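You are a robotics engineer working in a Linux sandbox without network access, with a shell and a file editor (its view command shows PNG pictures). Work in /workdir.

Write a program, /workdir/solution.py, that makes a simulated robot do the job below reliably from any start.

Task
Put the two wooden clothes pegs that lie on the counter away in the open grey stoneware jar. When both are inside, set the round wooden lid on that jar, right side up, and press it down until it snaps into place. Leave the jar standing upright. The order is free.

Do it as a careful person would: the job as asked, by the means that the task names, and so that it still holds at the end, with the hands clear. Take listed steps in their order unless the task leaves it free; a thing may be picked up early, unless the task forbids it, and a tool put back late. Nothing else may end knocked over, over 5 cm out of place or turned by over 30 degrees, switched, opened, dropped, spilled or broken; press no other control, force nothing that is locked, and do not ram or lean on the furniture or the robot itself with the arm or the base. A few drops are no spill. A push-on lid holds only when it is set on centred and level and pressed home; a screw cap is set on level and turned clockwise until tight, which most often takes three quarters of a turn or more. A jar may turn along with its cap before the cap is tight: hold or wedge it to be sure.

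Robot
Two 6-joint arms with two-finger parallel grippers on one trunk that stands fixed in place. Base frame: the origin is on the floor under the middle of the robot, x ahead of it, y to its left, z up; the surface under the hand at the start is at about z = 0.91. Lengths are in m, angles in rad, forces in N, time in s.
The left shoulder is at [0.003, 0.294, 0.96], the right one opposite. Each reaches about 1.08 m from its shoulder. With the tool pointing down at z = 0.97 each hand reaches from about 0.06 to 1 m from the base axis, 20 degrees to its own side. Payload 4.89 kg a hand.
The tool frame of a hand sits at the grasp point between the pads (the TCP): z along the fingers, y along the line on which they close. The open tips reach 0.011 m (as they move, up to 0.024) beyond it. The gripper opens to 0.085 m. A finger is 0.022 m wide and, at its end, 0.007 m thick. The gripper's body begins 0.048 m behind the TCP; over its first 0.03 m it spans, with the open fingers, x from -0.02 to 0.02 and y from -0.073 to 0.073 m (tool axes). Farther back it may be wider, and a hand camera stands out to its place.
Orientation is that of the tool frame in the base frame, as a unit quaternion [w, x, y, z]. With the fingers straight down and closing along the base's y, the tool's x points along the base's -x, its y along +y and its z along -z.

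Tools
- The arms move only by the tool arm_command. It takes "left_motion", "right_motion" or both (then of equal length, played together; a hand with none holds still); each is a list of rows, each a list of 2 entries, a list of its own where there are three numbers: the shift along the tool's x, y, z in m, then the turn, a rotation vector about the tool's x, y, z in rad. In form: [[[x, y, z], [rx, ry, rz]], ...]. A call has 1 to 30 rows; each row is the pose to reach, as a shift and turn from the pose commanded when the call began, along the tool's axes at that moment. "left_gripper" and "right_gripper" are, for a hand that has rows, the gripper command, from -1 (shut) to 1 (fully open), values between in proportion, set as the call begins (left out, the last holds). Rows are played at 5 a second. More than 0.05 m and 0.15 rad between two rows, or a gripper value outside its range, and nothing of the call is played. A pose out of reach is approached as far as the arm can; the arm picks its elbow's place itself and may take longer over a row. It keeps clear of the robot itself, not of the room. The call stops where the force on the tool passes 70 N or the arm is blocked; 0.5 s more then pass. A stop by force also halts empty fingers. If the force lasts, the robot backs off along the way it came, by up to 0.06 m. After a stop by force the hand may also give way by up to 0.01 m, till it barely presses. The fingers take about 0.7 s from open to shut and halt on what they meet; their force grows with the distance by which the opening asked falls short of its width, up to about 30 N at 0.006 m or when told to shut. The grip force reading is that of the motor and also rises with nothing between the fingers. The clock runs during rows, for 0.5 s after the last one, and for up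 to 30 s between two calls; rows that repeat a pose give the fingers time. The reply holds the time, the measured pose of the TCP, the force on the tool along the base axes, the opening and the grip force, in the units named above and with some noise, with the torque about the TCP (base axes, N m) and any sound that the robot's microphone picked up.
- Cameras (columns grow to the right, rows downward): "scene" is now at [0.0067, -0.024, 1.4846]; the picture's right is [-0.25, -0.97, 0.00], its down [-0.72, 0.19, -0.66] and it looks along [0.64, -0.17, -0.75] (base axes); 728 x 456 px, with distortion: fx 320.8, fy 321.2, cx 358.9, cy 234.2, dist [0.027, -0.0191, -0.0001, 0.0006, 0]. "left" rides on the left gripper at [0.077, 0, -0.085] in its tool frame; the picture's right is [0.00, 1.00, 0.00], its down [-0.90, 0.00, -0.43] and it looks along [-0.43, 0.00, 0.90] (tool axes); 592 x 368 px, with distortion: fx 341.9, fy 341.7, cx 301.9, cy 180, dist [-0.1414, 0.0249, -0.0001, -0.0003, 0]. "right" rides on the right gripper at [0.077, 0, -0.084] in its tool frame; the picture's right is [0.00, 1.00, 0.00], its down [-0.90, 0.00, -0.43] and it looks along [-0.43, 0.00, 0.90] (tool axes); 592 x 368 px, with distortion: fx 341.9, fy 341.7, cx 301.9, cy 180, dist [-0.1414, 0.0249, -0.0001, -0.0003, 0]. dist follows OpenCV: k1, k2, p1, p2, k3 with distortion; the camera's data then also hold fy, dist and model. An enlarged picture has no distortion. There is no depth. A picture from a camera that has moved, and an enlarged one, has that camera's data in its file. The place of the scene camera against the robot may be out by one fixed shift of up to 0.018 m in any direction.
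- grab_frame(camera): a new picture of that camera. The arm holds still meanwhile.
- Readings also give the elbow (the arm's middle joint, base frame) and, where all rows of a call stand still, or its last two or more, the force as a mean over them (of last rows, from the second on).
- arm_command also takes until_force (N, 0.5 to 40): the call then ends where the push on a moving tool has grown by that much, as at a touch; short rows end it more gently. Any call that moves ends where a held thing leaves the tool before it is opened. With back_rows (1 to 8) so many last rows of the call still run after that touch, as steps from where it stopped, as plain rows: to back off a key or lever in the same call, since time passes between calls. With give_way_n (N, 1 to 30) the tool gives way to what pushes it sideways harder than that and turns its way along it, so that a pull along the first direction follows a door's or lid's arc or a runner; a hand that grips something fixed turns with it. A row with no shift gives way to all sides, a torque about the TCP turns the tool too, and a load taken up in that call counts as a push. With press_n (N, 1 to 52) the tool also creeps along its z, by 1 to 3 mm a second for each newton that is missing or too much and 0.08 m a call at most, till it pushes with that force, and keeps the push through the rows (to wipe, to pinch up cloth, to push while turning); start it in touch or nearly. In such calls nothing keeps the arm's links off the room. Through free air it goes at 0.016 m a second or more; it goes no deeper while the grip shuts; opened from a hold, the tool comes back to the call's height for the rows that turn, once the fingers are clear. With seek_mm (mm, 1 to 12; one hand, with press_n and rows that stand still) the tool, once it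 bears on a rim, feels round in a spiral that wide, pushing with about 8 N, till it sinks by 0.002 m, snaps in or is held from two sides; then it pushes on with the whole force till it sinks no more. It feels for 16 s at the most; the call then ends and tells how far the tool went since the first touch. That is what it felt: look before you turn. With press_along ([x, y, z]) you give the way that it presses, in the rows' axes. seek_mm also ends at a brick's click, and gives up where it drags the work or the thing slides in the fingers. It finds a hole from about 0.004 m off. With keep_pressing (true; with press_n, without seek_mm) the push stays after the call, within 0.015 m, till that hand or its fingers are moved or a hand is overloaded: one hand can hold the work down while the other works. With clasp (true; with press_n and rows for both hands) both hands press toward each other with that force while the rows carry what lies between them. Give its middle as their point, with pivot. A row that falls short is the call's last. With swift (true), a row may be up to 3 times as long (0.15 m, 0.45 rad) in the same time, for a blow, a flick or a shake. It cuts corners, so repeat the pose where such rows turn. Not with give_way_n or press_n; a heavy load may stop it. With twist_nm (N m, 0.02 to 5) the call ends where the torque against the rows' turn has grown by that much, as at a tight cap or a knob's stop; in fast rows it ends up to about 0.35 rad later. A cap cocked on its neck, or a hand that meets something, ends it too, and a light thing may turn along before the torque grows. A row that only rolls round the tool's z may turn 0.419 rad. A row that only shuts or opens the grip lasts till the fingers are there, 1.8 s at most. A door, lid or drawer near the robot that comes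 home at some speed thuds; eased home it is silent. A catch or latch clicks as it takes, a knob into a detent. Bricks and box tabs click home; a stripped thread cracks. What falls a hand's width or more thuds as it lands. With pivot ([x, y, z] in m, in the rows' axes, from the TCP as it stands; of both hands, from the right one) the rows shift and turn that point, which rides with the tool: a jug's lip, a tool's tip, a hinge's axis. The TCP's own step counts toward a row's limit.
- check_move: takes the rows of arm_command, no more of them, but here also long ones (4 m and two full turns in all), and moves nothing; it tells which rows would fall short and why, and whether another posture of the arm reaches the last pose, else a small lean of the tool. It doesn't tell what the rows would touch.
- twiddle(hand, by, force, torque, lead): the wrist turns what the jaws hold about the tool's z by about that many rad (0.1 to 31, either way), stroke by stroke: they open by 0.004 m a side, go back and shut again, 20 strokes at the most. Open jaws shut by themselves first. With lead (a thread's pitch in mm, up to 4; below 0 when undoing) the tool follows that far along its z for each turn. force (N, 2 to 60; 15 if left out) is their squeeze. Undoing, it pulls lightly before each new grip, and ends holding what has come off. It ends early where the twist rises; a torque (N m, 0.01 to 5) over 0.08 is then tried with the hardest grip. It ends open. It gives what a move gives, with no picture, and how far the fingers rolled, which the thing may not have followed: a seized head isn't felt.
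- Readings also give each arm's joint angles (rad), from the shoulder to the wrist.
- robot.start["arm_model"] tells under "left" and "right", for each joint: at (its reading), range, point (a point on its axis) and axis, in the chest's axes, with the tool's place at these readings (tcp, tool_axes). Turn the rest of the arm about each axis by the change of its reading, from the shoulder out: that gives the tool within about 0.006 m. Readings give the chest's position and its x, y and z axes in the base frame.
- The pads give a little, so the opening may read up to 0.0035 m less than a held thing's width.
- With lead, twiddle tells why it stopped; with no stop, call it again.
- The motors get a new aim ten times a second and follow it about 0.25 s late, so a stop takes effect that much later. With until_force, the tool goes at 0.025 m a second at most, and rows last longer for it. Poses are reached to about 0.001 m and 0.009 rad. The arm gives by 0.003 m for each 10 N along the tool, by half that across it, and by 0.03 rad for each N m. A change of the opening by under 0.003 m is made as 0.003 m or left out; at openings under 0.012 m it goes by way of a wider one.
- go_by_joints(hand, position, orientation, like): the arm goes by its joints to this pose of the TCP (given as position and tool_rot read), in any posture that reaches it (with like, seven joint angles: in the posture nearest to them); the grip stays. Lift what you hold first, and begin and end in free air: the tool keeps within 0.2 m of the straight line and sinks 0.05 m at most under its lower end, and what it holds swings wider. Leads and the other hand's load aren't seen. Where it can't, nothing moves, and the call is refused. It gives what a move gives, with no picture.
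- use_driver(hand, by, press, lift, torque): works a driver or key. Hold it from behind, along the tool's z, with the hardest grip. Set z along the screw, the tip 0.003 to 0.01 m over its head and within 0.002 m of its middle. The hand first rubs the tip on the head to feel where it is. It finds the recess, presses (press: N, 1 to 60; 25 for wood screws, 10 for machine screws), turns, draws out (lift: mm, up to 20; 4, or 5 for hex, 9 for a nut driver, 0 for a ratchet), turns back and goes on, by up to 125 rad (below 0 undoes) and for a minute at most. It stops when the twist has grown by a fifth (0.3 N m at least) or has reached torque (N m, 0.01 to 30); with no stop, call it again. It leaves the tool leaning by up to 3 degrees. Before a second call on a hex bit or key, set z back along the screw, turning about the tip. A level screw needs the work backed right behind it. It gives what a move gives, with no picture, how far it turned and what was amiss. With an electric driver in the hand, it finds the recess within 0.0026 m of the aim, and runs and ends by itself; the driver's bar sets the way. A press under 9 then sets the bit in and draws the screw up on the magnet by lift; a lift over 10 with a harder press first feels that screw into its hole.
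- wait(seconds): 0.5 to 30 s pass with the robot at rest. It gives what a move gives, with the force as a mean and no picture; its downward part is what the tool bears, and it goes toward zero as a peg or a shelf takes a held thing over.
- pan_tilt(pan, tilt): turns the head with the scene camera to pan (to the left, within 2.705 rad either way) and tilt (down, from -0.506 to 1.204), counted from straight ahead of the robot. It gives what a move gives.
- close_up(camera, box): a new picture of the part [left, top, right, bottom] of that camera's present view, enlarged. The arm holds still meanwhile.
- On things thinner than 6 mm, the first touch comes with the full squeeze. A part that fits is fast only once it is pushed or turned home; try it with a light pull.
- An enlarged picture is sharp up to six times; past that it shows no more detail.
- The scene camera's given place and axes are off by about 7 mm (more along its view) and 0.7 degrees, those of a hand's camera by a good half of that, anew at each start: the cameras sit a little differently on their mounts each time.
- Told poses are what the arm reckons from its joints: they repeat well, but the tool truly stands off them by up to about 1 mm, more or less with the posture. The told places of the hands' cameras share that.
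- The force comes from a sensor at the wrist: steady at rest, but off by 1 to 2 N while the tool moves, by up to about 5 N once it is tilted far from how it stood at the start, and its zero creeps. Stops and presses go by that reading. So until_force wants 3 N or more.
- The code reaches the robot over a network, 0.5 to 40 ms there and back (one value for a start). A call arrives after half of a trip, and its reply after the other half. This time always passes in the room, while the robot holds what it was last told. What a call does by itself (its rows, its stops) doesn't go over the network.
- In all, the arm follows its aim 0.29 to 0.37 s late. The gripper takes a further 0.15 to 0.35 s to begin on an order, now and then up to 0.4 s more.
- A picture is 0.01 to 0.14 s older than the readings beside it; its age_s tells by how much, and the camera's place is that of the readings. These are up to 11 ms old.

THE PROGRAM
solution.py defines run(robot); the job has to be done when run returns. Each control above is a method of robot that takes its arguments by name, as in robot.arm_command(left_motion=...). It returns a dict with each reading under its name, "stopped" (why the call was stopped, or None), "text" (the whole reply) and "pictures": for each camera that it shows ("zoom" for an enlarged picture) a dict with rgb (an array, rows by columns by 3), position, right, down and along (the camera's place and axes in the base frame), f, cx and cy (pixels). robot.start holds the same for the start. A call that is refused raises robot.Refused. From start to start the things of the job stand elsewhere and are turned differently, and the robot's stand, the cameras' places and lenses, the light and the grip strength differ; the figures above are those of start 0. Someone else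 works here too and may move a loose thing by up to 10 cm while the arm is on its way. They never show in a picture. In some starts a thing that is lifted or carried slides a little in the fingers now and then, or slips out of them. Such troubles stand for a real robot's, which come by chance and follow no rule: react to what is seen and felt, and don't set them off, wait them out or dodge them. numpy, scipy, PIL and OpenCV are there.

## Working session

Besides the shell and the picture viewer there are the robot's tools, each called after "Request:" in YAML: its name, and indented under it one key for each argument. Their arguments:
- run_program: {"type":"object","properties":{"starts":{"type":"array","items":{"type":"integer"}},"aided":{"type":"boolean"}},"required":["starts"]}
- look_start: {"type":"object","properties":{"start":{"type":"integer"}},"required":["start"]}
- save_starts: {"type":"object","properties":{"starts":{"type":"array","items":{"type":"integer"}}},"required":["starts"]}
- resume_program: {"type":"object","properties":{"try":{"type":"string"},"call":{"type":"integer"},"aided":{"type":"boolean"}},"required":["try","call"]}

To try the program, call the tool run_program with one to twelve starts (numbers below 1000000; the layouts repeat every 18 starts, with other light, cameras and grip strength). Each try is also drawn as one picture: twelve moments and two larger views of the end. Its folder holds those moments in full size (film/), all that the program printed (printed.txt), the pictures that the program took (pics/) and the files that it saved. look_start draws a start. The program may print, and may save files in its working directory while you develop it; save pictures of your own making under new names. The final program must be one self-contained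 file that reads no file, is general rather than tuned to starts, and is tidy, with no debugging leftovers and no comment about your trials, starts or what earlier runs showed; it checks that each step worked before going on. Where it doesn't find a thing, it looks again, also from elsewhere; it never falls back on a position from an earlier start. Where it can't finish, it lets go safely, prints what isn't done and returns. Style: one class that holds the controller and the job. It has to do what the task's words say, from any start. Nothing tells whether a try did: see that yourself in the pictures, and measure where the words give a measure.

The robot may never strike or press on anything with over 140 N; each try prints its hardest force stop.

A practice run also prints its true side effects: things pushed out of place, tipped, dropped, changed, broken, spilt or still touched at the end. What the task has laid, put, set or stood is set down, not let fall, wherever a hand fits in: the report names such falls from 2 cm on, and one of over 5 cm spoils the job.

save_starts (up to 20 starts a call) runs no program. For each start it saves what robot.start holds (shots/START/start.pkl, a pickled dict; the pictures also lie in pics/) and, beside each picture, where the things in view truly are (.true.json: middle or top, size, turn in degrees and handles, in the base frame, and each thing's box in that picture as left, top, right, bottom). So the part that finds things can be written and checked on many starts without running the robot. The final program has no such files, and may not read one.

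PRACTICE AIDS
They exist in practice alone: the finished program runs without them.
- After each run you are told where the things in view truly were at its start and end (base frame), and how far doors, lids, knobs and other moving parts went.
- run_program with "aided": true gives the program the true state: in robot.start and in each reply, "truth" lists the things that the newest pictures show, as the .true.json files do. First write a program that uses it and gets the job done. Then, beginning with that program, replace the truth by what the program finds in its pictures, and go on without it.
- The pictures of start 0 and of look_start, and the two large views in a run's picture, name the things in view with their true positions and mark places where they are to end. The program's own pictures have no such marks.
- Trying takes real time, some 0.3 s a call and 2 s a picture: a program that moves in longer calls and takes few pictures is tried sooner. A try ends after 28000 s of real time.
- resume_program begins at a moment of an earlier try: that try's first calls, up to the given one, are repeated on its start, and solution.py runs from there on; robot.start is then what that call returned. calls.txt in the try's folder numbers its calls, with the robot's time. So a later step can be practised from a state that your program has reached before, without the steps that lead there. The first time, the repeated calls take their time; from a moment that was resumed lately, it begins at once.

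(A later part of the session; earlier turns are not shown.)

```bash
            posts.append([*self.jar, JAR_RADIUS])
        if self.lid is not None:
            posts.append([*self.lid, LID_RADIUS])
        return posts

    def room(self, balls):
        """The least gap between the balls and the things, the counter and whatever stands behind the jar."""
        ground = COUNTER + np.clip(balls[4:, 0] - self.clutter_from, 0, 0.16)
        gaps = [(balls[4:, 2] - balls[4:, 3] - ground).min()]
        for x, y, top, radius in self.posts():
            beside = np.hypot(balls[:, 0] - x, balls[:, 1] - y) - radius
            gaps.append((np.hypot(beside.clip(0), (balls[:, 2] - top).clip(0)) - balls[:, 3]).min())
        return min(gaps)

    def follow(self, hand, corners, opening, margin):
        """The rows through some poses if the arm can follow them with room to spare, else None."""
        joints = np.array(self.state[hand + "_joint angles"])
        path, start = [], self.aim[hand]
        margin = min(margin, self.room(self.hand_balls(start, opening)) - 0.001)
        for end in corners:
            if not path or abs(end - start).max() > 1e-6:
                path += [*np.linspace(start, end, self.row_count(start, end, 0.04) + 1)[1:]]
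            start = end
        for pose in path:
            joints = self.solve(hand, pose, joints)
            if joints is None:
                return None
            if self.room(np.vstack([self.hand_balls(pose, opening), self.arm_balls(hand, joints)])) < margin:
                return None
        return path if self.in_reach({hand: path}) else None

    def in_reach(self, paths):
        """Whether the robot itself finds that it can follow the paths."""
        call = {}
        for hand, path in paths.items():
            picks = np.linspace(0, len(path) - 1, min(len(path), 30)).round().astype(int)
            call[hand + "_motion"] = self.rows(hand, [path[pick] for pick in picks])
        try:
            return "fall short" not in self.robot.check_move(**call)["text"]
        except self.robot.Refused:
            return False

    def plan(self, hand, goal, height=TRAVEL_HEIGHT, opening=None, margin=0.004):
        """A path up, across and down to a pose, turning either way round, or None."""
        start = self.aim[hand]
        opening = self.opening(hand) if opening is None else opening
        short = self.wrap(goal[3] - start[3])
        aside = [0.48, 0.12 * SIDE[hand], max(height, TRAVEL_HEIGHT) + 0.03]
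        for by_way_of in (None, aside):
            for turn in (short, short - np.copysign(2 * np.pi, short)):
                end = np.array([*goal[:3], start[3] + turn, goal[4]])
                first, last = (self.shifted(pose, UP * max(0.0, height - pose[2])) for pose in (start, end))
                between = [np.array([*by_way_of, pose[3], 0.0]) for pose in (start, end) if by_way_of]
                path = self.follow(hand, [first, *between, last, end], opening, margin)
                if path is not None:
                    return path
        return None

EOF
python3 - <<'EOF'
s=open('src/3vision.py').read()
s=s.replace("""        wood = self.woodiness(colours, 40.0)
""","""        wood = self.woodiness(colours, 100.0)
""").replace("""            beside = np.maximum(patch(0, -0.014, 0.034, 0.003), patch(0, 0.014, 0.034, 0.003))
            beyond = np.maximum(patch(-0.044, 0, 0.003, 0.006), patch(0.044, 0, 0.003, 0.006))
            scores.append((body - np.maximum(beside, beyond)) * seen)
""","""            surround = [patch(0, -0.014, 0.034, 0.003), patch(0, 0.014, 0.034, 0.003),
                        patch(-0.044, 0, 0.003, 0.006), patch(0.044, 0, 0.003, 0.006)]
            scores.append((body - 0.4 * np.max(surround, 0) - 0.6 * np.mean(surround, 0)) * seen)
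""").replace("self.peaks(score, least, 0.02 / cell, 6)","self.peaks(score, least, 0.035 / cell, 6)").replace("half, least=0.05):","half, least=0.03):")
s+='''
    def fit_circle(self, picture, centre, radius, strength, search):
        """Fit a level circle to the edge that strength(colours) falls across, going outward.

        Gives its middle on the plane of the guess, its apparent radius, and the share of it that was seen.
        """
        centre, step = np.array(centre, float), 0.00025
        angles = np.linspace(0, 2 * np.pi, 180, endpoint=False)
        rays = np.stack([np.cos(angles), np.sin(angles), 0 * angles], -1)
        for span in (search, 0.004, 0.002):
            radii = radius + np.arange(-span - 0.002, span + 0.002, step)
            colours, seen = self.sample(picture, centre + rays[:, None] * radii[:, None])
            fall = -np.gradient(cv2.GaussianBlur(strength(colours), (0, 0), sigmaX=2.0, sigmaY=0.8), axis=1)[:, 8:-8]
            best = fall.argmax(1)
            sharp = seen.all(1) & (fall.max(1) > 0.01) & (best > 0) & (best < fall.shape[1] - 1)
            if sharp.sum() < 20:
                return centre, radius, 0.0
            edge = (centre + rays * radii[best + 8, None])[sharp, :2]
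            fit = least_squares(lambda circle: np.linalg.norm(edge - circle[:2], axis=1) - circle[2],
                                [*centre[:2], np.median(radii[best + 8][sharp])], loss="cauchy", f_scale=span / 8)
            centre[:2], radius = fit.x[:2], fit.x[2]
        return centre, radius, np.sum(abs(fit.fun) < 0.0007) / len(angles)

    def see_jar(self, picture, around, half=0.12, share=0.4):
        """The middle of the jar's rim in a hand's picture and its apparent radius, or None."""
        for guess, _ in self.spot_jars(picture, around, half, 0.15):
            centre, radius, seen = self.fit_circle(picture, guess, JAR_RADIUS,
                                                   lambda colours: np.log(colours[..., 1] + 20), 0.006)
            if seen > share and abs(radius / JAR_RADIUS - 1) < 0.06:
                return centre, radius
        return None

    def see_lid(self, picture, around, half=0.12):
        """The middle of the lid's top in a hand's picture, its height taken from its size, or None."""
        for guess, _ in self.spot_lids(picture, around, half, around[2], 0.06):
            centre, radius, seen = self.fit_circle(picture, guess, LID_RADIUS,
                                                   lambda colours: 4 * self.woodiness(colours, 100.0), 0.014)
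            if seen > 0.45 and abs(radius / LID_RADIUS - 1) < 0.25:
                return picture["position"] + (centre - picture["position"]) * LID_RADIUS / radius
        return None

    def see_peg(self, picture, around, half=0.17):
        """The peg nearest a place in a hand's picture: its middle and the heading of its forked end, or None."""
        along, across = np.mgrid[-0.044:0.0441:0.001, -0.014:0.0141:0.0005]
        length = np.clip((PEG_LENGTH / 2 - abs(along)) / 0.002 + 0.5, 0, 1)
        outline = length * np.clip((0.0064 + 0.025 * along - abs(across)) / 0.0015 + 0.5, 0, 1)
        fork = np.clip((0.0016 + 0.1 * along - abs(across)) / 0.0015 + 0.5, 0, 1) * (along > -0.002)
        shape = (outline * (1 - fork)).ravel()

        def mismatch(peg):
            points = (np.array([peg[0], peg[1], COUNTER + PEG_HEIGHT]) + along[..., None] * self.toward(peg[2])
                      + across[..., None] * self.toward(peg[2] + np.pi / 2))
            wood = self.woodiness(self.sample(picture, points)[0], 300.0).ravel()
            return -np.mean((wood - wood.mean()) * shape) / (wood.std() * shape.std() + 1e-9)

        found = []
        for middle, heading, _ in self.spot_pegs(picture, around, half)[:4]:
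            starts = [np.array([*middle[:2], heading + turn]) for turn in (0, np.pi)]
            spread = np.vstack([np.zeros(3), np.diag([0.003, 0.003, 0.1])])
            fits = [minimize(mismatch, start, method="Nelder-Mead",
                             options={"initial_simplex": start + spread, "xatol": 1e-3, "fatol": 1e-3})
                    for start in starts]
            fit = min(fits, key=lambda each: each.fun)
            self.note("peg fit", fit.x, [f.fun for f in fits])
            if fit.fun < -0.6:
                found.append((np.array([*fit.x[:2], COUNTER]), self.wrap(fit.x[2])))
        found.sort(key=lambda peg: self.apart(peg[0], around))
        self.pegs = found[1:] + [peg for peg in self.pegs if all(self.apart(peg[0], new[0]) > 0.03 for new in found)]
        return found[0] if found else None

    def count_stowed(self, picture):
        """How many pegs' worth of wood a picture from above shows on the jar's floor."""
        cell = 0.001
        points, colours, seen = self.plan_view(picture, [*self.jar[:2], COUNTER + 0.018], 0.06, cell)
        floor = seen & (np.linalg.norm(points[..., :2] - self.jar[:2], axis=-1) < JAR_RADIUS)
        wood = self.woodiness(cv2.GaussianBlur(colours, (0, 0), 1.0))[floor]
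        return np.sum(wood > np.median(wood) + 0.06) * cell ** 2 / 0.0008

    # ------------------------------------------------------------------ looking

    def note(self, *what):
        pass

    def picture(self, camera):
        """A new picture, with the camera's place put right as far as that is known."""
        picture = dict(self.robot.grab_frame(camera=camera)["pictures"][camera])
        if camera == "scene":
            error = self.scene_error
        else:
            error = self.measured(camera)[1] @ self.lens_error.get(camera, np.zeros(3))
        picture["position"] = np.array(picture["position"]) + error
        return picture

    def look_down(self, hand, point, height, headings=None):
        """A picture by a hand's camera from straight above a point, or None if it can't get there."""
        lens = np.array([point[0], point[1], height])
        if headings is None:
            headings = self.aim[hand][3] + np.radians([0, 45, -45, 90, -90, 135, -135, 180])
        goals = [self.pose_with(self.lens[hand], lens, heading, 0.3) for heading in headings]
        self.park(OTHER[hand])
        if not self.travel(hand, goals, min(TRAVEL_HEIGHT, goals[0][2])):
            return None
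        self.shift([hand], 0.0)
        return self.picture(hand)

    def calibrate(self, hand, around):
        """Look at the jar with the hand turned three ways, which tells where jar and camera truly are."""
        self.grip(hand, FULL_OPENING)
        for _ in range(3):
            self.lens_error.pop(hand, None)
            terms, values = [], []
            for heading in SIDE[hand] * np.radians([100, 185, 270]):
                picture = self.look_down(hand, around, RIM + 0.22, heading + np.radians([0, 25, -25]))
                sight = picture and self.see_jar(picture, around, share=0.55)
                if not sight:
                    return False
                around, radius = sight
                apparent = picture["position"] + (around - picture["position"]) * JAR_RADIUS / radius
                terms.append(np.hstack([np.eye(3)[:, :2], -self.measured(hand)[1]]))
                values.append(apparent - RIM * UP)
            terms, values = np.vstack(terms), np.concatenate(values)
            best = np.linalg.lstsq(terms, values, rcond=None)[0]
            self.note("calibration", hand, best, terms @ best - values)
            if abs(terms @ best - values).max() < 0.0025:
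                self.jar, self.lens_error[hand] = np.array([*best[:2], RIM]), best[2:]
                return True
        return False

    def views(self):
        """Pictures of the counter, first by the head and then, for as long as is asked, by the hands."""
        self.park(*HANDS)
        for pan in (0.0, -0.45, 0.45):
            if abs(self.state["head pan, tilt"] - np.array([pan, 0.9])).max() > 0.02:
                self.state = self.robot.pan_tilt(pan=pan, tilt=0.9)
            yield self.picture("scene")
            self.park(*HANDS)
        for x, y in ((0.68, -0.1), (0.5, -0.4), (0.36, -0.12), (0.68, 0.15), (0.42, 0.3)):
            picture = self.look_down(self.nearer_hand((x, y)), (x, y), COUNTER + 0.45)
            if picture:
                yield picture

    @staticmethod
    def nearer_hand(point):
        return "left" if point[1] > 0.1 else "right"

    def measure_jar(self, hand, around):
        """Measure the jar from above a place; tells if it is there."""
        if hand not in self.lens_error:
            return self.calibrate(hand, around)
        for _ in range(3):
            picture = self.look_down(hand, around, RIM + 0.22)
            sight = picture and self.see_jar(picture, around, share=0.5)
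            if not sight:
                return False
            self.jar = sight[0]
            if self.apart(self.jar, around) < 0.02:
                self.wood_in_jar = self.count_stowed(picture)
                return True
            around = self.jar
        return False

    def find_jar(self, hand):
        """Measure the jar where it was, or else wherever it has got to."""
        if self.jar is not None and self.measure_jar(hand, self.jar):
            return
        for picture in self.views():
            for guess, _ in self.spot_jars(picture, REACH_MIDDLE, REACH_HALF)[:2]:
                if self.measure_jar(hand, guess):
                    if not self.scene_error.any() and self.apart(self.jar, guess) < 0.04:
                        self.scene_error = self.jar - guess
                    return
        raise RuntimeError("the open jar isn't to be seen standing on the counter")

    def glance(self, picture):
        """Note from the head's picture if the jar or the lid has been moved; tells if so."""
        moved = False
        for guess, _ in self.spot_jars(picture, self.jar, 0.13, 0.58)[:1]:
            if self.apart(guess, self.jar) > 0.02:
                self.jar, moved = guess, True
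        around, half = (REACH_MIDDLE, REACH_HALF) if self.lid is None else (self.lid, 0.2)
        for guess, _ in self.spot_lids(picture, around, half, COUNTER + LID_HEIGHT, 0.14)[:1]:
            if self.lid is None or self.apart(guess, self.lid) > 0.025:
                self.lid, moved = guess, True
        return moved

'''
open('src/3vision.py','w').write(s)
EOF
cat > src/4pegs.py <<'EOF'
    # ------------------------------------------------------------------ the pegs

    def find_peg(self):
        """A peg on the counter as a hand's camera sees it, or None."""
        tried = []
        for index, picture in enumerate(self.views()):
            if index == 0:
                self.glance(picture)
            spots = self.spot_pegs(picture, REACH_MIDDLE, REACH_HALF)
            spots.sort(key=lambda spot: -spot[2] * (0.4 if spot[0][0] > self.clutter_from + 0.1 else 1.0))
            self.pegs = [spot[:2] for spot in spots[:PEG_COUNT - self.stowed]]
            fresh = [spot[0] for spot in spots if all(self.apart(spot[0], old) > 0.05 for old in tried)]
            for guess in fresh[:2]:
                tried.append(guess)
                peg = self.measure_peg(guess)
                if peg:
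                    return peg
        return None

    def measure_peg(self, guess):
        """Look at a peg from above, or from as nearly above as a hand gets."""
        hand = self.nearer_hand(guess)
        for share in (0.0, 0.2, 0.4):
            picture = self.look_down(hand, guess + share * (self.jar - guess), RIM + 0.17)
            if picture:
                return self.see_peg(picture, guess)
        return None

    def peg_grasp(self, peg, along, turn, lean, opening):
        """The pose whose finger tips, just clear of the counter, meet at a place along the peg."""
        middle, heading = peg
        tips = middle + self.toward(heading) * along + UP * (0.0015 + FINGER_HALF_WIDTH * abs(np.sin(lean)))
        held = PEG_LENGTH if opening == FULL_OPENING else 0.0
        return self.pose_with(UP * self.tip_length(held), tips, heading + turn, lean)

    def choose_grasp(self, peg, styles, margins):
        """The first hand and style of grasp by which the peg can be reached, or None."""
        first = self.nearer_hand(peg[0])
        for margin in margins:
            for hand in (first, OTHER[first]):
                for style in styles:
                    grasp, opening = self.peg_grasp(peg, *style), style[-1]
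                    if self.room(self.hand_balls(grasp, opening)) < margin:
                        continue
                    self.park(OTHER[hand])
                    if self.plan(hand, grasp, opening=opening, margin=margin) is not None:
                        return hand, style
        return None

    def holds_peg(self, hand):
        return 0.005 < self.opening(hand) < PEG_LENGTH + 0.004

    def take_peg(self, peg, hand, style):
        """Grip a peg, looking at it again from just above, and lift it a little; tells if it is held."""
        if hand not in self.lens_error:
            self.find_jar(hand)
        self.grip(hand, style[-1])
        grasp = self.peg_grasp(peg, *style)
        if not self.travel(hand, [self.shifted(grasp, UP * 0.15)]):
            return False
        if self.glance(self.picture("scene")):
            return False
        for height in (0.04, 0.0):
            self.shift([hand], 0.0)
            seen = self.see_peg(self.picture(hand), peg[0], 0.09)
            if seen is None or self.apart(seen[0], peg[0]) > 0.02 or abs(np.sin(seen[1] - peg[1])) > 0.25:
                return False
            peg = seen[0], peg[1] + self.wrap(2 * (seen[1] - peg[1])) / 2
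            short = self.descend({hand: self.shifted(self.peg_grasp(peg, *style), UP * height)})
            if short > 0.004:
                return False
        if short > 0:
            self.shift([hand], UP * 0.001)
        self.grip(hand, 0.0)
        return self.holds_peg(hand) and not self.shift([hand], UP * 0.014, step=0.007) and self.holds_peg(hand)

    def carry_low(self, hand, goal):
        """Carry a peg just over the counter to a pose if the way is free; tells if that was tried."""
        short = self.wrap(goal[3] - self.aim[hand][3])
        for turn in (short, short - np.copysign(2 * np.pi, short)):
            end = np.array([*goal[:3], self.aim[hand][3] + turn, goal[4]])
            path = self.follow(hand, [end], PEG_LENGTH, 0.012)
            if path is not None:
                self.play({hand: path})
                return True
        return False

    def lay_peg_handy(self, peg):
        """Take an awkward peg any way that fits and lay it on a free spot, turned for a slanting grip."""
        styles = [(0.0, turn, lean, opening) for lean in np.radians([0, 20, -20, 35, 50])
                  for turn, opening in ((0, 0.034), (np.pi, 0.034))]
        styles += [(0.0, turn, lean, FULL_OPENING) for lean in np.radians([0, 20, -20, 35, 50])
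                   for turn in (np.pi / 2, -np.pi / 2)]
        choice = self.choose_grasp(peg, styles, (0.012, 0.002))
        if choice is None:
            raise RuntimeError("a peg lies where the fingers can't get at it")
        hand, style = choice
        if not self.take_peg(peg, hand, style):
            return
        spots = [np.array([self.clutter_from - back, y, COUNTER])
                 for back in (0.1, 0.15, 0.2) for y in np.arange(-0.24, 0.1, 0.04)]
        spots = [spot for spot in spots if all(self.apart(spot, post) > post[3] + 0.065 for post in self.posts())]
        for spot in sorted(spots, key=lambda spot: self.apart(spot, peg[0]) + 2 * self.apart(spot, (0.45, -0.15))):
            for heading in sorted(np.radians([130, 165, 200]), key=lambda way: abs(self.wrap(way - peg[1]))):
                slanting = self.peg_grasp((spot, heading), -0.023, 0.0, np.radians(50), 0.034)
                if self.room(self.hand_balls(slanting, 0.034)) < 0.015:
                    continue
                down = self.peg_grasp((spot, heading), *style)
                above = self.shifted(down, UP * 0.014)
                if self.carry_low(hand, above) or self.travel(hand, [above]) or not self.holds_peg(hand):
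                    if self.holds_peg(hand):
                        self.descend({hand: down}, 4.0)
                    self.grip(hand, style[-1])
                    return
        self.set_peg_back(hand)

    def set_peg_back(self, hand):
        """Put a peg that is held just over the counter down again."""
        self.descend({hand: self.shifted(self.aim[hand], -UP * 0.015)}, 4.0)
        self.grip(hand, min(FULL_OPENING, self.opening(hand) + 0.02))

    def hang_peg_into_jar(self, hand):
        """Lower the held peg, forked end first, to the jar's floor and let go; tells if that was done."""
        pose = self.aim[hand]
        way = (self.jar - pose[:3]) * [1, 1, 0]
        if np.linalg.norm(way) > 0.22:
            self.carry_low(hand, self.shifted(pose, way * (1 - 0.19 / np.linalg.norm(way))))
        headings = sorted(np.radians([90, 135, 180, 225, 270]), key=lambda way: abs(self.wrap(way - pose[3])))

        def inside(heading):
            """The knuckles are wider than the mouth: they come down to just over it, across its middle."""
            return self.pose_with(-UP * 0.032, self.jar, heading, np.radians(-10))

        for _ in range(5):
            if not self.holds_peg(hand):
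                return False
            if not self.travel(hand, [self.shifted(inside(heading), UP * 0.145) for heading in headings]):
                continue
            self.shift([hand], 0.0)
            before, sight = self.jar, self.see_jar(self.picture(hand), self.jar)
            if not sight:
                self.find_jar(hand)
                continue
            self.jar = sight[0]
            if self.apart(self.jar, before) > 0.01 or not self.holds_peg(hand):
                continue
            goal = inside(self.aim[hand][3])
            self.move({hand: self.shifted(goal, UP * 0.12)})
            short = self.descend({hand: goal}, 4.0)
            if short < 0.03 and self.holds_peg(hand):
                if short > 0:
                    self.shift([hand], UP * 0.003)
                self.grip(hand, 0.019)
                self.rise([hand], RIM + 0.03, 0.015)
                return True
            self.rise([hand])
        raise RuntimeError("a peg can't be brought into the jar")

    def stow_pegs(self):
        """Take each peg slantwise by its nose, so that it hangs far enough below the fingers to be set down."""
        styles = [(-0.023, 0.0, lean, 0.034) for lean in np.radians([50, 42])]
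        for _ in range(16):
            if self.stowed >= PEG_COUNT:
                self.pegs = []
                return
            peg = self.find_peg()
            if peg is None:
                raise RuntimeError("no further peg is to be seen on the counter")
            choice = self.choose_grasp(peg, styles, (0.012,))
            if choice is None:
                self.lay_peg_handy(peg)
            elif self.take_peg(peg, *choice):
                hand = choice[0]
                released = self.hang_peg_into_jar(hand)
                self.rise([hand])
                self.grip(hand, FULL_OPENING)
                self.find_jar(hand)
                self.note("wood in jar", released, self.wood_in_jar)
                self.stowed += released
        raise RuntimeError("the pegs couldn't be got into the jar")

EOF
cat > src/5lid.py <<'EOF'
    # ------------------------------------------------------------------ the lid

    def measure_lid(self, guess):
        """Measure the lid from above a place; tells if it is there."""
        hand = "left" if guess[1] > -0.1 else "right"
        for _ in range(3):
            picture = self.look_down(hand, guess, max(RIM + 0.17, guess[2] + 0.22))
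            sight = self.see_lid(picture, guess) if picture else None
            if sight is None:
                return False
            self.lid, guess, near = sight, sight, self.apart(sight, guess) < 0.03
            if near:
                return True
        return False

    def find_lid(self):
        """Measure the lid where it was, or else wherever it has got to, on the counter or on the jar."""
        if self.lid is not None and self.measure_lid(self.lid):
            return
        for picture in self.views():
            spots = self.spot_lids(picture, REACH_MIDDLE, REACH_HALF, COUNTER + LID_HEIGHT, 0.07)[:2]
            spots += self.spot_lids(picture, self.jar, 0.08, RIM + LID_HEIGHT, 0.07)[:1]
            if any(self.measure_lid(guess) for guess, _ in sorted(spots, key=lambda spot: -spot[1])):
                return
        raise RuntimeError("the lid isn't to be seen lying flat")

    def clasp_poses(self, top, axis, gap):
        """Both open hands with their four finger tips at the lid's edge, or that gap away from it."""
        reach = np.sqrt(LID_RADIUS ** 2 - (FULL_OPENING / 2) ** 2) + gap
        corner = np.array([FINGER_HALF_WIDTH, 0.0, self.tip_length(FULL_OPENING)])
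        headings = {hand: axis - SIDE[hand] * np.pi / 2 for hand in HANDS}
        return {hand: self.pose_with(corner, top - UP * 0.009 - self.toward(heading) * reach, heading, CLASP_LEAN)
                for hand, heading in headings.items()}

    def clasp_axes(self):
        """Turns of the clasp that leave the hands room beside the jar, the best first."""
        rated = []
        lid, self.lid = self.lid, None
        for axis in np.radians(np.arange(-60, 61, 5)):
            balls = [self.hand_balls(pose, FULL_OPENING) for gap in (0.0, 0.016)
                     for pose in self.clasp_poses(lid, axis, gap).values()]
            room = min(self.room(each) for each in balls)
            if room > 0.003 or lid[2] > RIM:
                rated.append((min(room, 0.02) - 0.01 * abs(axis), axis))
        self.lid = lid
        return [axis for _, axis in sorted(rated, reverse=True)]

    def clasp_middle(self):
        return np.mean([self.measured(hand)[0] for hand in HANDS], axis=0)

    def squeeze(self):
        """The force with which the hands press on what lies between them."""
        return np.mean([-self.force(hand) @ self.toward(self.aim[hand][3]) for hand in HANDS]) - self.idle_squeeze

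    def close_in(self, distance, **options):
        return self.move({hand: self.shifted(self.aim[hand], self.toward(self.aim[hand][3]) * distance)
                          for hand in HANDS}, **options)

    def tighten(self):
        """Close the hands in until they press firmly on the lid; tells if they do."""
        poses = self.clasp_poses(self.lid, 0.0, -0.006)
        for _ in range(14):
            missing = CLASP_FORCE - self.squeeze()
            if missing < 2.5:
                return True
            if self.apart(*(self.measured(hand)[0] for hand in HANDS)) < self.apart(*poses.values()):
                break
            self.close_in(min(0.002, 0.00025 * missing), dwell=1)
        return False

    def let_go_of_lid(self):
        self.close_in(-0.005, step=0.002)
        self.close_in(-0.013, step=0.007)
        self.rise(HANDS)

    def carry_lid(self, shift, step=0.02):
        """Shift both hands together; tells if they still hold the lid."""
        count = int(np.ceil(np.linalg.norm(shift) / 0.08))
        for _ in range(count):
            self.shift(HANDS, shift / count, step=step)
            if self.squeeze() < 3.0 or not self.tighten():
                return False
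        return True

    def clasp_lid(self):
        """Take the lid, which is wider than one gripper opens, between both hands; tells if they hold it."""
        if abs(self.lid[2] - COUNTER - LID_HEIGHT) < 0.007:
            self.lid[2] = COUNTER + LID_HEIGHT
        for axis in self.clasp_axes()[::2]:
            above = self.clasp_poses(np.array([*self.lid[:2], TRAVEL_HEIGHT]), axis, 0.02)
            if all(self.travel(hand, [above[hand]]) for hand in HANDS):
                poses = self.clasp_poses(self.lid, axis, 0.0)
                if self.in_reach({hand: [pose] for hand, pose in poses.items()}):
                    break
        else:
            raise RuntimeError("the two hands can't get at the lid")
        if self.lid[2] < RIM and self.glance(self.picture("scene")):
            return False
        for height in (0.04, 0.0):
            self.shift(HANDS, 0.0)
            sight = self.see_lid(self.picture("left"), self.lid)
            if sight is None or self.apart(sight, self.lid) > 0.012:
                return False
            self.lid[:2] = sight[:2]
            if self.descend(self.clasp_poses(self.lid + UP * height, axis, 0.014)) > 0.003:
                return False
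        self.idle_squeeze = 0.0
        self.idle_squeeze = self.squeeze()
        self.close_in(0.012, step=0.004)
        return self.tighten()

    def load(self):
        """The force on both hands together and its torque about the middle between them."""
        middle = self.clasp_middle()
        torque = sum(np.cross(self.measured(hand)[0] - middle, self.force(hand)) + self.state[hand + "_ft_torque"]
                     for hand in HANDS)
        return np.concatenate([sum(self.force(hand) for hand in HANDS), torque])

    def level_over_jar(self, height):
        """Bring both hands to one height, with their middle over the jar's."""
        across = (self.jar - self.clasp_middle()) * [1, 1, 0]
        self.move({hand: self.shifted(self.aim[hand], across + UP * (height - self.measured(hand)[0][2]))
                   for hand in HANDS}, step=0.005, dwell=2)

    def sight_jar_past_lid(self, height):
        """Hold the lid beside the jar, where the hands' cameras see the rim past it; tells if it is still held."""
        sideways = self.toward(self.aim["left"][3] + np.pi / 2)
        for _ in range(4):
            side = np.copysign(0.1, (self.clasp_middle() - self.jar) @ sideways)
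            if not self.carry_lid([*self.jar[:2], height] + side * sideways - self.clasp_middle()):
                return False
            sights = [self.see_jar(self.picture(hand), self.jar, share=0.25) for hand in HANDS]
            self.note("jar past lid", sights)
            sights = [sight[0] for sight in sights if sight]
            if not sights:
                if not self.glance(self.picture("scene")):
                    break
            elif self.apart(np.mean(sights, axis=0), self.jar) > 0.004:
                self.jar = np.mean(sights, axis=0)
            else:
                break
        return True

    def set_lid_on(self):
        """Carry the clasped lid over the jar and lower its plug into the mouth; tells if it went in."""
        on_rim = self.clasp_middle()[2] - self.lid[2] + RIM + LID_HEIGHT
        if not self.carry_lid(UP * 0.01, 0.004):
            return False
        for _ in range(3):
            if not (self.carry_lid(UP * (on_rim + 0.016 - self.clasp_middle()[2]))
                    and self.sight_jar_past_lid(on_rim + 0.016)
                    and self.carry_lid((self.jar - self.clasp_middle()) * [1, 1, 0])):
                return False
            self.lid = self.jar + UP * LID_HEIGHT
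            for _ in range(6):
                self.level_over_jar(on_rim + 0.004)
                if self.squeeze() < 3.0:
                    return False
                free = self.load()
                self.shift(HANDS, -UP * (0.007 + LID_PLUG), step=0.001, dwell=1, until_force=3.5)
                borne = self.load() - free
                depth = on_rim - self.clasp_middle()[2]
                self.note("lowered", depth, borne, self.squeeze())
                if depth > 0.005:
                    return True
                self.tighten()
                caught = np.array([-borne[4], borne[3], 0.0])
                self.jar = self.jar - 0.0015 * caught / (np.linalg.norm(caught) + 1e-6)
        return False

    def press_lid(self):
        """Press the lid home if it lies in the mouth; tells if it snapped in and sits at the right height."""
        hand = self.nearer_hand(self.jar)
        home = RIM + LID_HEIGHT - LID_PLUG + self.tip_length(0.03)
        self.park(OTHER[hand])
        self.grip(hand, 0.03)
        if not self.travel(hand, [np.array([*self.lid[:2], home + 0.03, heading, 0.0])
                                  for heading in (self.aim[hand][3], np.pi)]):
            return False
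        self.descend({hand: self.shifted(self.aim[hand], -UP * 0.034)}, 4.0)
        self.note("touch", self.measured(hand)[0][2] - home)
        if abs(self.measured(hand)[0][2] - home - 0.001) < 0.004:
            for force in (20, 35, 52):
                self.shift([hand], 0.0, dwell=6, press_n=force)
                if any("snap" in sound for sound in self.heard):
                    break
        proud = self.measured(hand)[0][2] - home
        self.note("pressed", proud, self.heard)
        self.adopt_measured(hand)
        self.rise([hand])
        self.grip(hand, FULL_OPENING)
        return any("snap" in sound for sound in self.heard) and abs(proud) < 0.003

    def close_jar(self):
        for hand in HANDS:
            self.grip(hand, FULL_OPENING)
        self.find_jar("left")
        for _ in range(10):
            self.find_lid()
            if self.lid[2] > RIM and self.apart(self.lid, self.jar) < 0.006 and self.press_lid():
                return
            if self.clasp_lid():
                self.set_lid_on()
            self.let_go_of_lid()
        raise RuntimeError("the lid didn't snap into place")

    # ------------------------------------------------------------------ the job

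    def run(self):
        try:
            self.find_jar("right")
            self.clutter_from = self.jar[0]
            self.stow_pegs()
            self.close_jar()
            print("Done: both pegs are in the jar and its lid has snapped into place.")
        except (RuntimeError, self.robot.Refused) as trouble:
            print(f"Not done: {trouble}. {self.stowed} of {PEG_COUNT} pegs are in the jar; its lid isn't pressed home.")
        self.park(*HANDS)


def run(robot):
    PegsIntoJar(robot).run()
EOF
cat > dev/wrap.py <<'EOF'


# ---- development logging (not part of the final program)
import pickle, time, traceback
np.set_printoptions(precision=4, suppress=True, linewidth=200, legacy='1.25')
LOG = []
class Spy:
    def __init__(s, r):
        s.r = r; s.start = r.start; s.Refused = r.Refused; s.n = 0; s.truth = r.start.get('truth', []); s.clock = 0; s.job = None
    def log(s, *a):
        LOG.append('[%d %.0fs] ' % (s.n, s.clock) + ' '.join('%.4f' % x if isinstance(x, float) else str(x) for x in a))
    def tr(s):
        return ' | '.join('%s %s y%d t%d' % (t['name'][-3:], t['centre'], t['yaw'], t['tilt']) for t in s.truth if t['name'] in ('lid', 'stoneware jar', 'clothes peg') and 'centre' in t and 'yaw' in t and 'tilt' in t)
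    def __getattr__(s, name):
        def call(**k):
            s.n += 1
            rep = getattr(s.r, name)(**k)
            s.truth = rep.get('truth', s.truth); s.clock = rep.get('clock', s.clock)
            if rep['stopped'] or rep.get('heard'): s.log('   !', (rep['stopped'] or '')[:75], rep.get('heard') or '', rep.get('left_grip_width'), rep.get('right_grip_width'))
            if name == 'check_move' and 'fall short' in rep['text']: s.log('   check', rep['text'][rep['text'].find('('):][:70])
            if name == 'arm_command': CALLS.append((s.n, {a: rep[a] for a in rep if a != 'text'}))
            return rep
        return call
CALLS = []
class Dev(PegsIntoJar):
    def note(s, *a): s.robot.log('  #', *a)
    def picture(s, c):
        p = super().picture(c)
        pickle.dump(dict(pic={k: v for k, v in p.items() if k != 'rgb'}, png=cv2.imencode('.png', p['rgb'][..., ::-1])[1], truth=s.robot.truth, by=[f.name for f in traceback.extract_stack() if f.name in PegsIntoJar.__dict__], jar=s.jar, lid=s.lid, stowed=s.stowed, aim=s.aim.get(c)), open('p%03d_%s.pkl' % (s.robot.n, c), 'wb'))
        return p
def traced(name, truth):
    f = getattr(PegsIntoJar, name)
    def g(s, *a, **k):
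        r = f(s, *a, **k)
        s.robot.log(name, *[x for x in a if isinstance(x, str)], '->', r, *(['jar', s.jar, 'lid', s.lid, 'TRUE', s.robot.tr()] if truth else []))
        return r
    setattr(Dev, name, g)
for n in 'find_jar find_peg take_peg lay_peg_handy hang_peg_into_jar find_lid clasp_lid set_lid_on press_lid drag_lid turn_lid_over'.split():
    if hasattr(PegsIntoJar, n): traced(n, True)
for n in 'choose_grasp see_jar see_lid glance count_stowed carry_low'.split():
    if hasattr(PegsIntoJar, n): traced(n, False)
def run(robot):
    spy = Spy(robot); t = time.process_time()
    try:
        job = Dev(spy)
        (TEST if 'TEST' in globals() else Dev.run)(job)
    except Exception:
        spy.log(traceback.format_exc()); print(traceback.format_exc()[-600:])
    finally:
        spy.log('cpu', time.process_time() - t)
        open('log.txt', 'w').write('\n'.join(LOG) + '\n'); pickle.dump(CALLS, open('calls.pkl', 'wb'))
EOF
cat > dev/build.sh <<'EOF'
cd /workdir; cat src/*.py > solution.py; cp solution.py dev/sol.py
if [ "$1" = dev ]; then cat dev/wrap.py $2 >> solution.py; fi; python3 -m py_compile solution.py
EOF
sh dev/build.sh dev; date
```

```text
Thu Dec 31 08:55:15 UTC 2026
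```

Request:
run_program:
  starts: [0]
  aided: true

```text
start 0: the program ran to its end; ended at 744 s after 625 calls; force stops 0; side effects: none; picture: runs/011_start0/film.png
truly, at the start (base frame, m): clothes peg middle [0.465, 0.02, 0.915], turned -70.0 degrees; clothes peg middle [0.424, -0.381, 0.915], turned 47.0 degrees; stoneware jar middle [0.618, -0.01, 0.971], turned 55.0 degrees; lid middle [0.51, 0.2, 0.924], turned -90.0 degrees; clothes peg leg middle [0.473, 0.018, 0.915], turned to -0.0 degrees (shut 0.0, open 16.0)
truly, at the end (base frame, m): stoneware jar middle [0.621, -0.012, 0.971], turned 58.0 degrees; kitchen scale tare button middle [0.618, -0.521, 0.929], slid to -0.0 (shut 0.0, open 0.002); lid middle [0.624, -0.01, 1.044], turned -88.0 degrees
truly, parts that move: clothes peg leg turns from 0 (shut) to 16 (open) degrees: -0 at the start, -0 to -0 on the way, -0 at the end; kitchen scale tare button slides from 0 (shut) to 2 (open) mm: -0 at the start, -0 to -0 on the way, -0 at the end; clothes peg leg turns from 0 (shut) to 16 (open) degrees: -0 at the start, -0 to -0 on the way, -0 at the end; clothes peg leg turns from 0 (shut) to 16 (open) degrees: -0 at the start, -0 to -0 on the way, -0 at the end; seed cupboard drawer slides from 0 (shut) to 475 (open) mm: 0 at the start, 0 to 0 on the way, 0 at the end; clothes peg leg turns from 0 (shut) to 16 (open) degrees: -0 at the start, -0 to -0 on the way, -0 at the end; clothes peg leg turns from 0 (shut) to 16 (open) degrees: -0 at the start, -0 to -0 on the way, -0 at the end; clothes peg leg turns from 0 (shut) to 16 (open) degrees: -0 at the start, -0 to -0 on the way, -0 at the end
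Not done: the lid didn't snap into place. 2 of 2 pegs are in the jar; its lid isn't pressed home.
```

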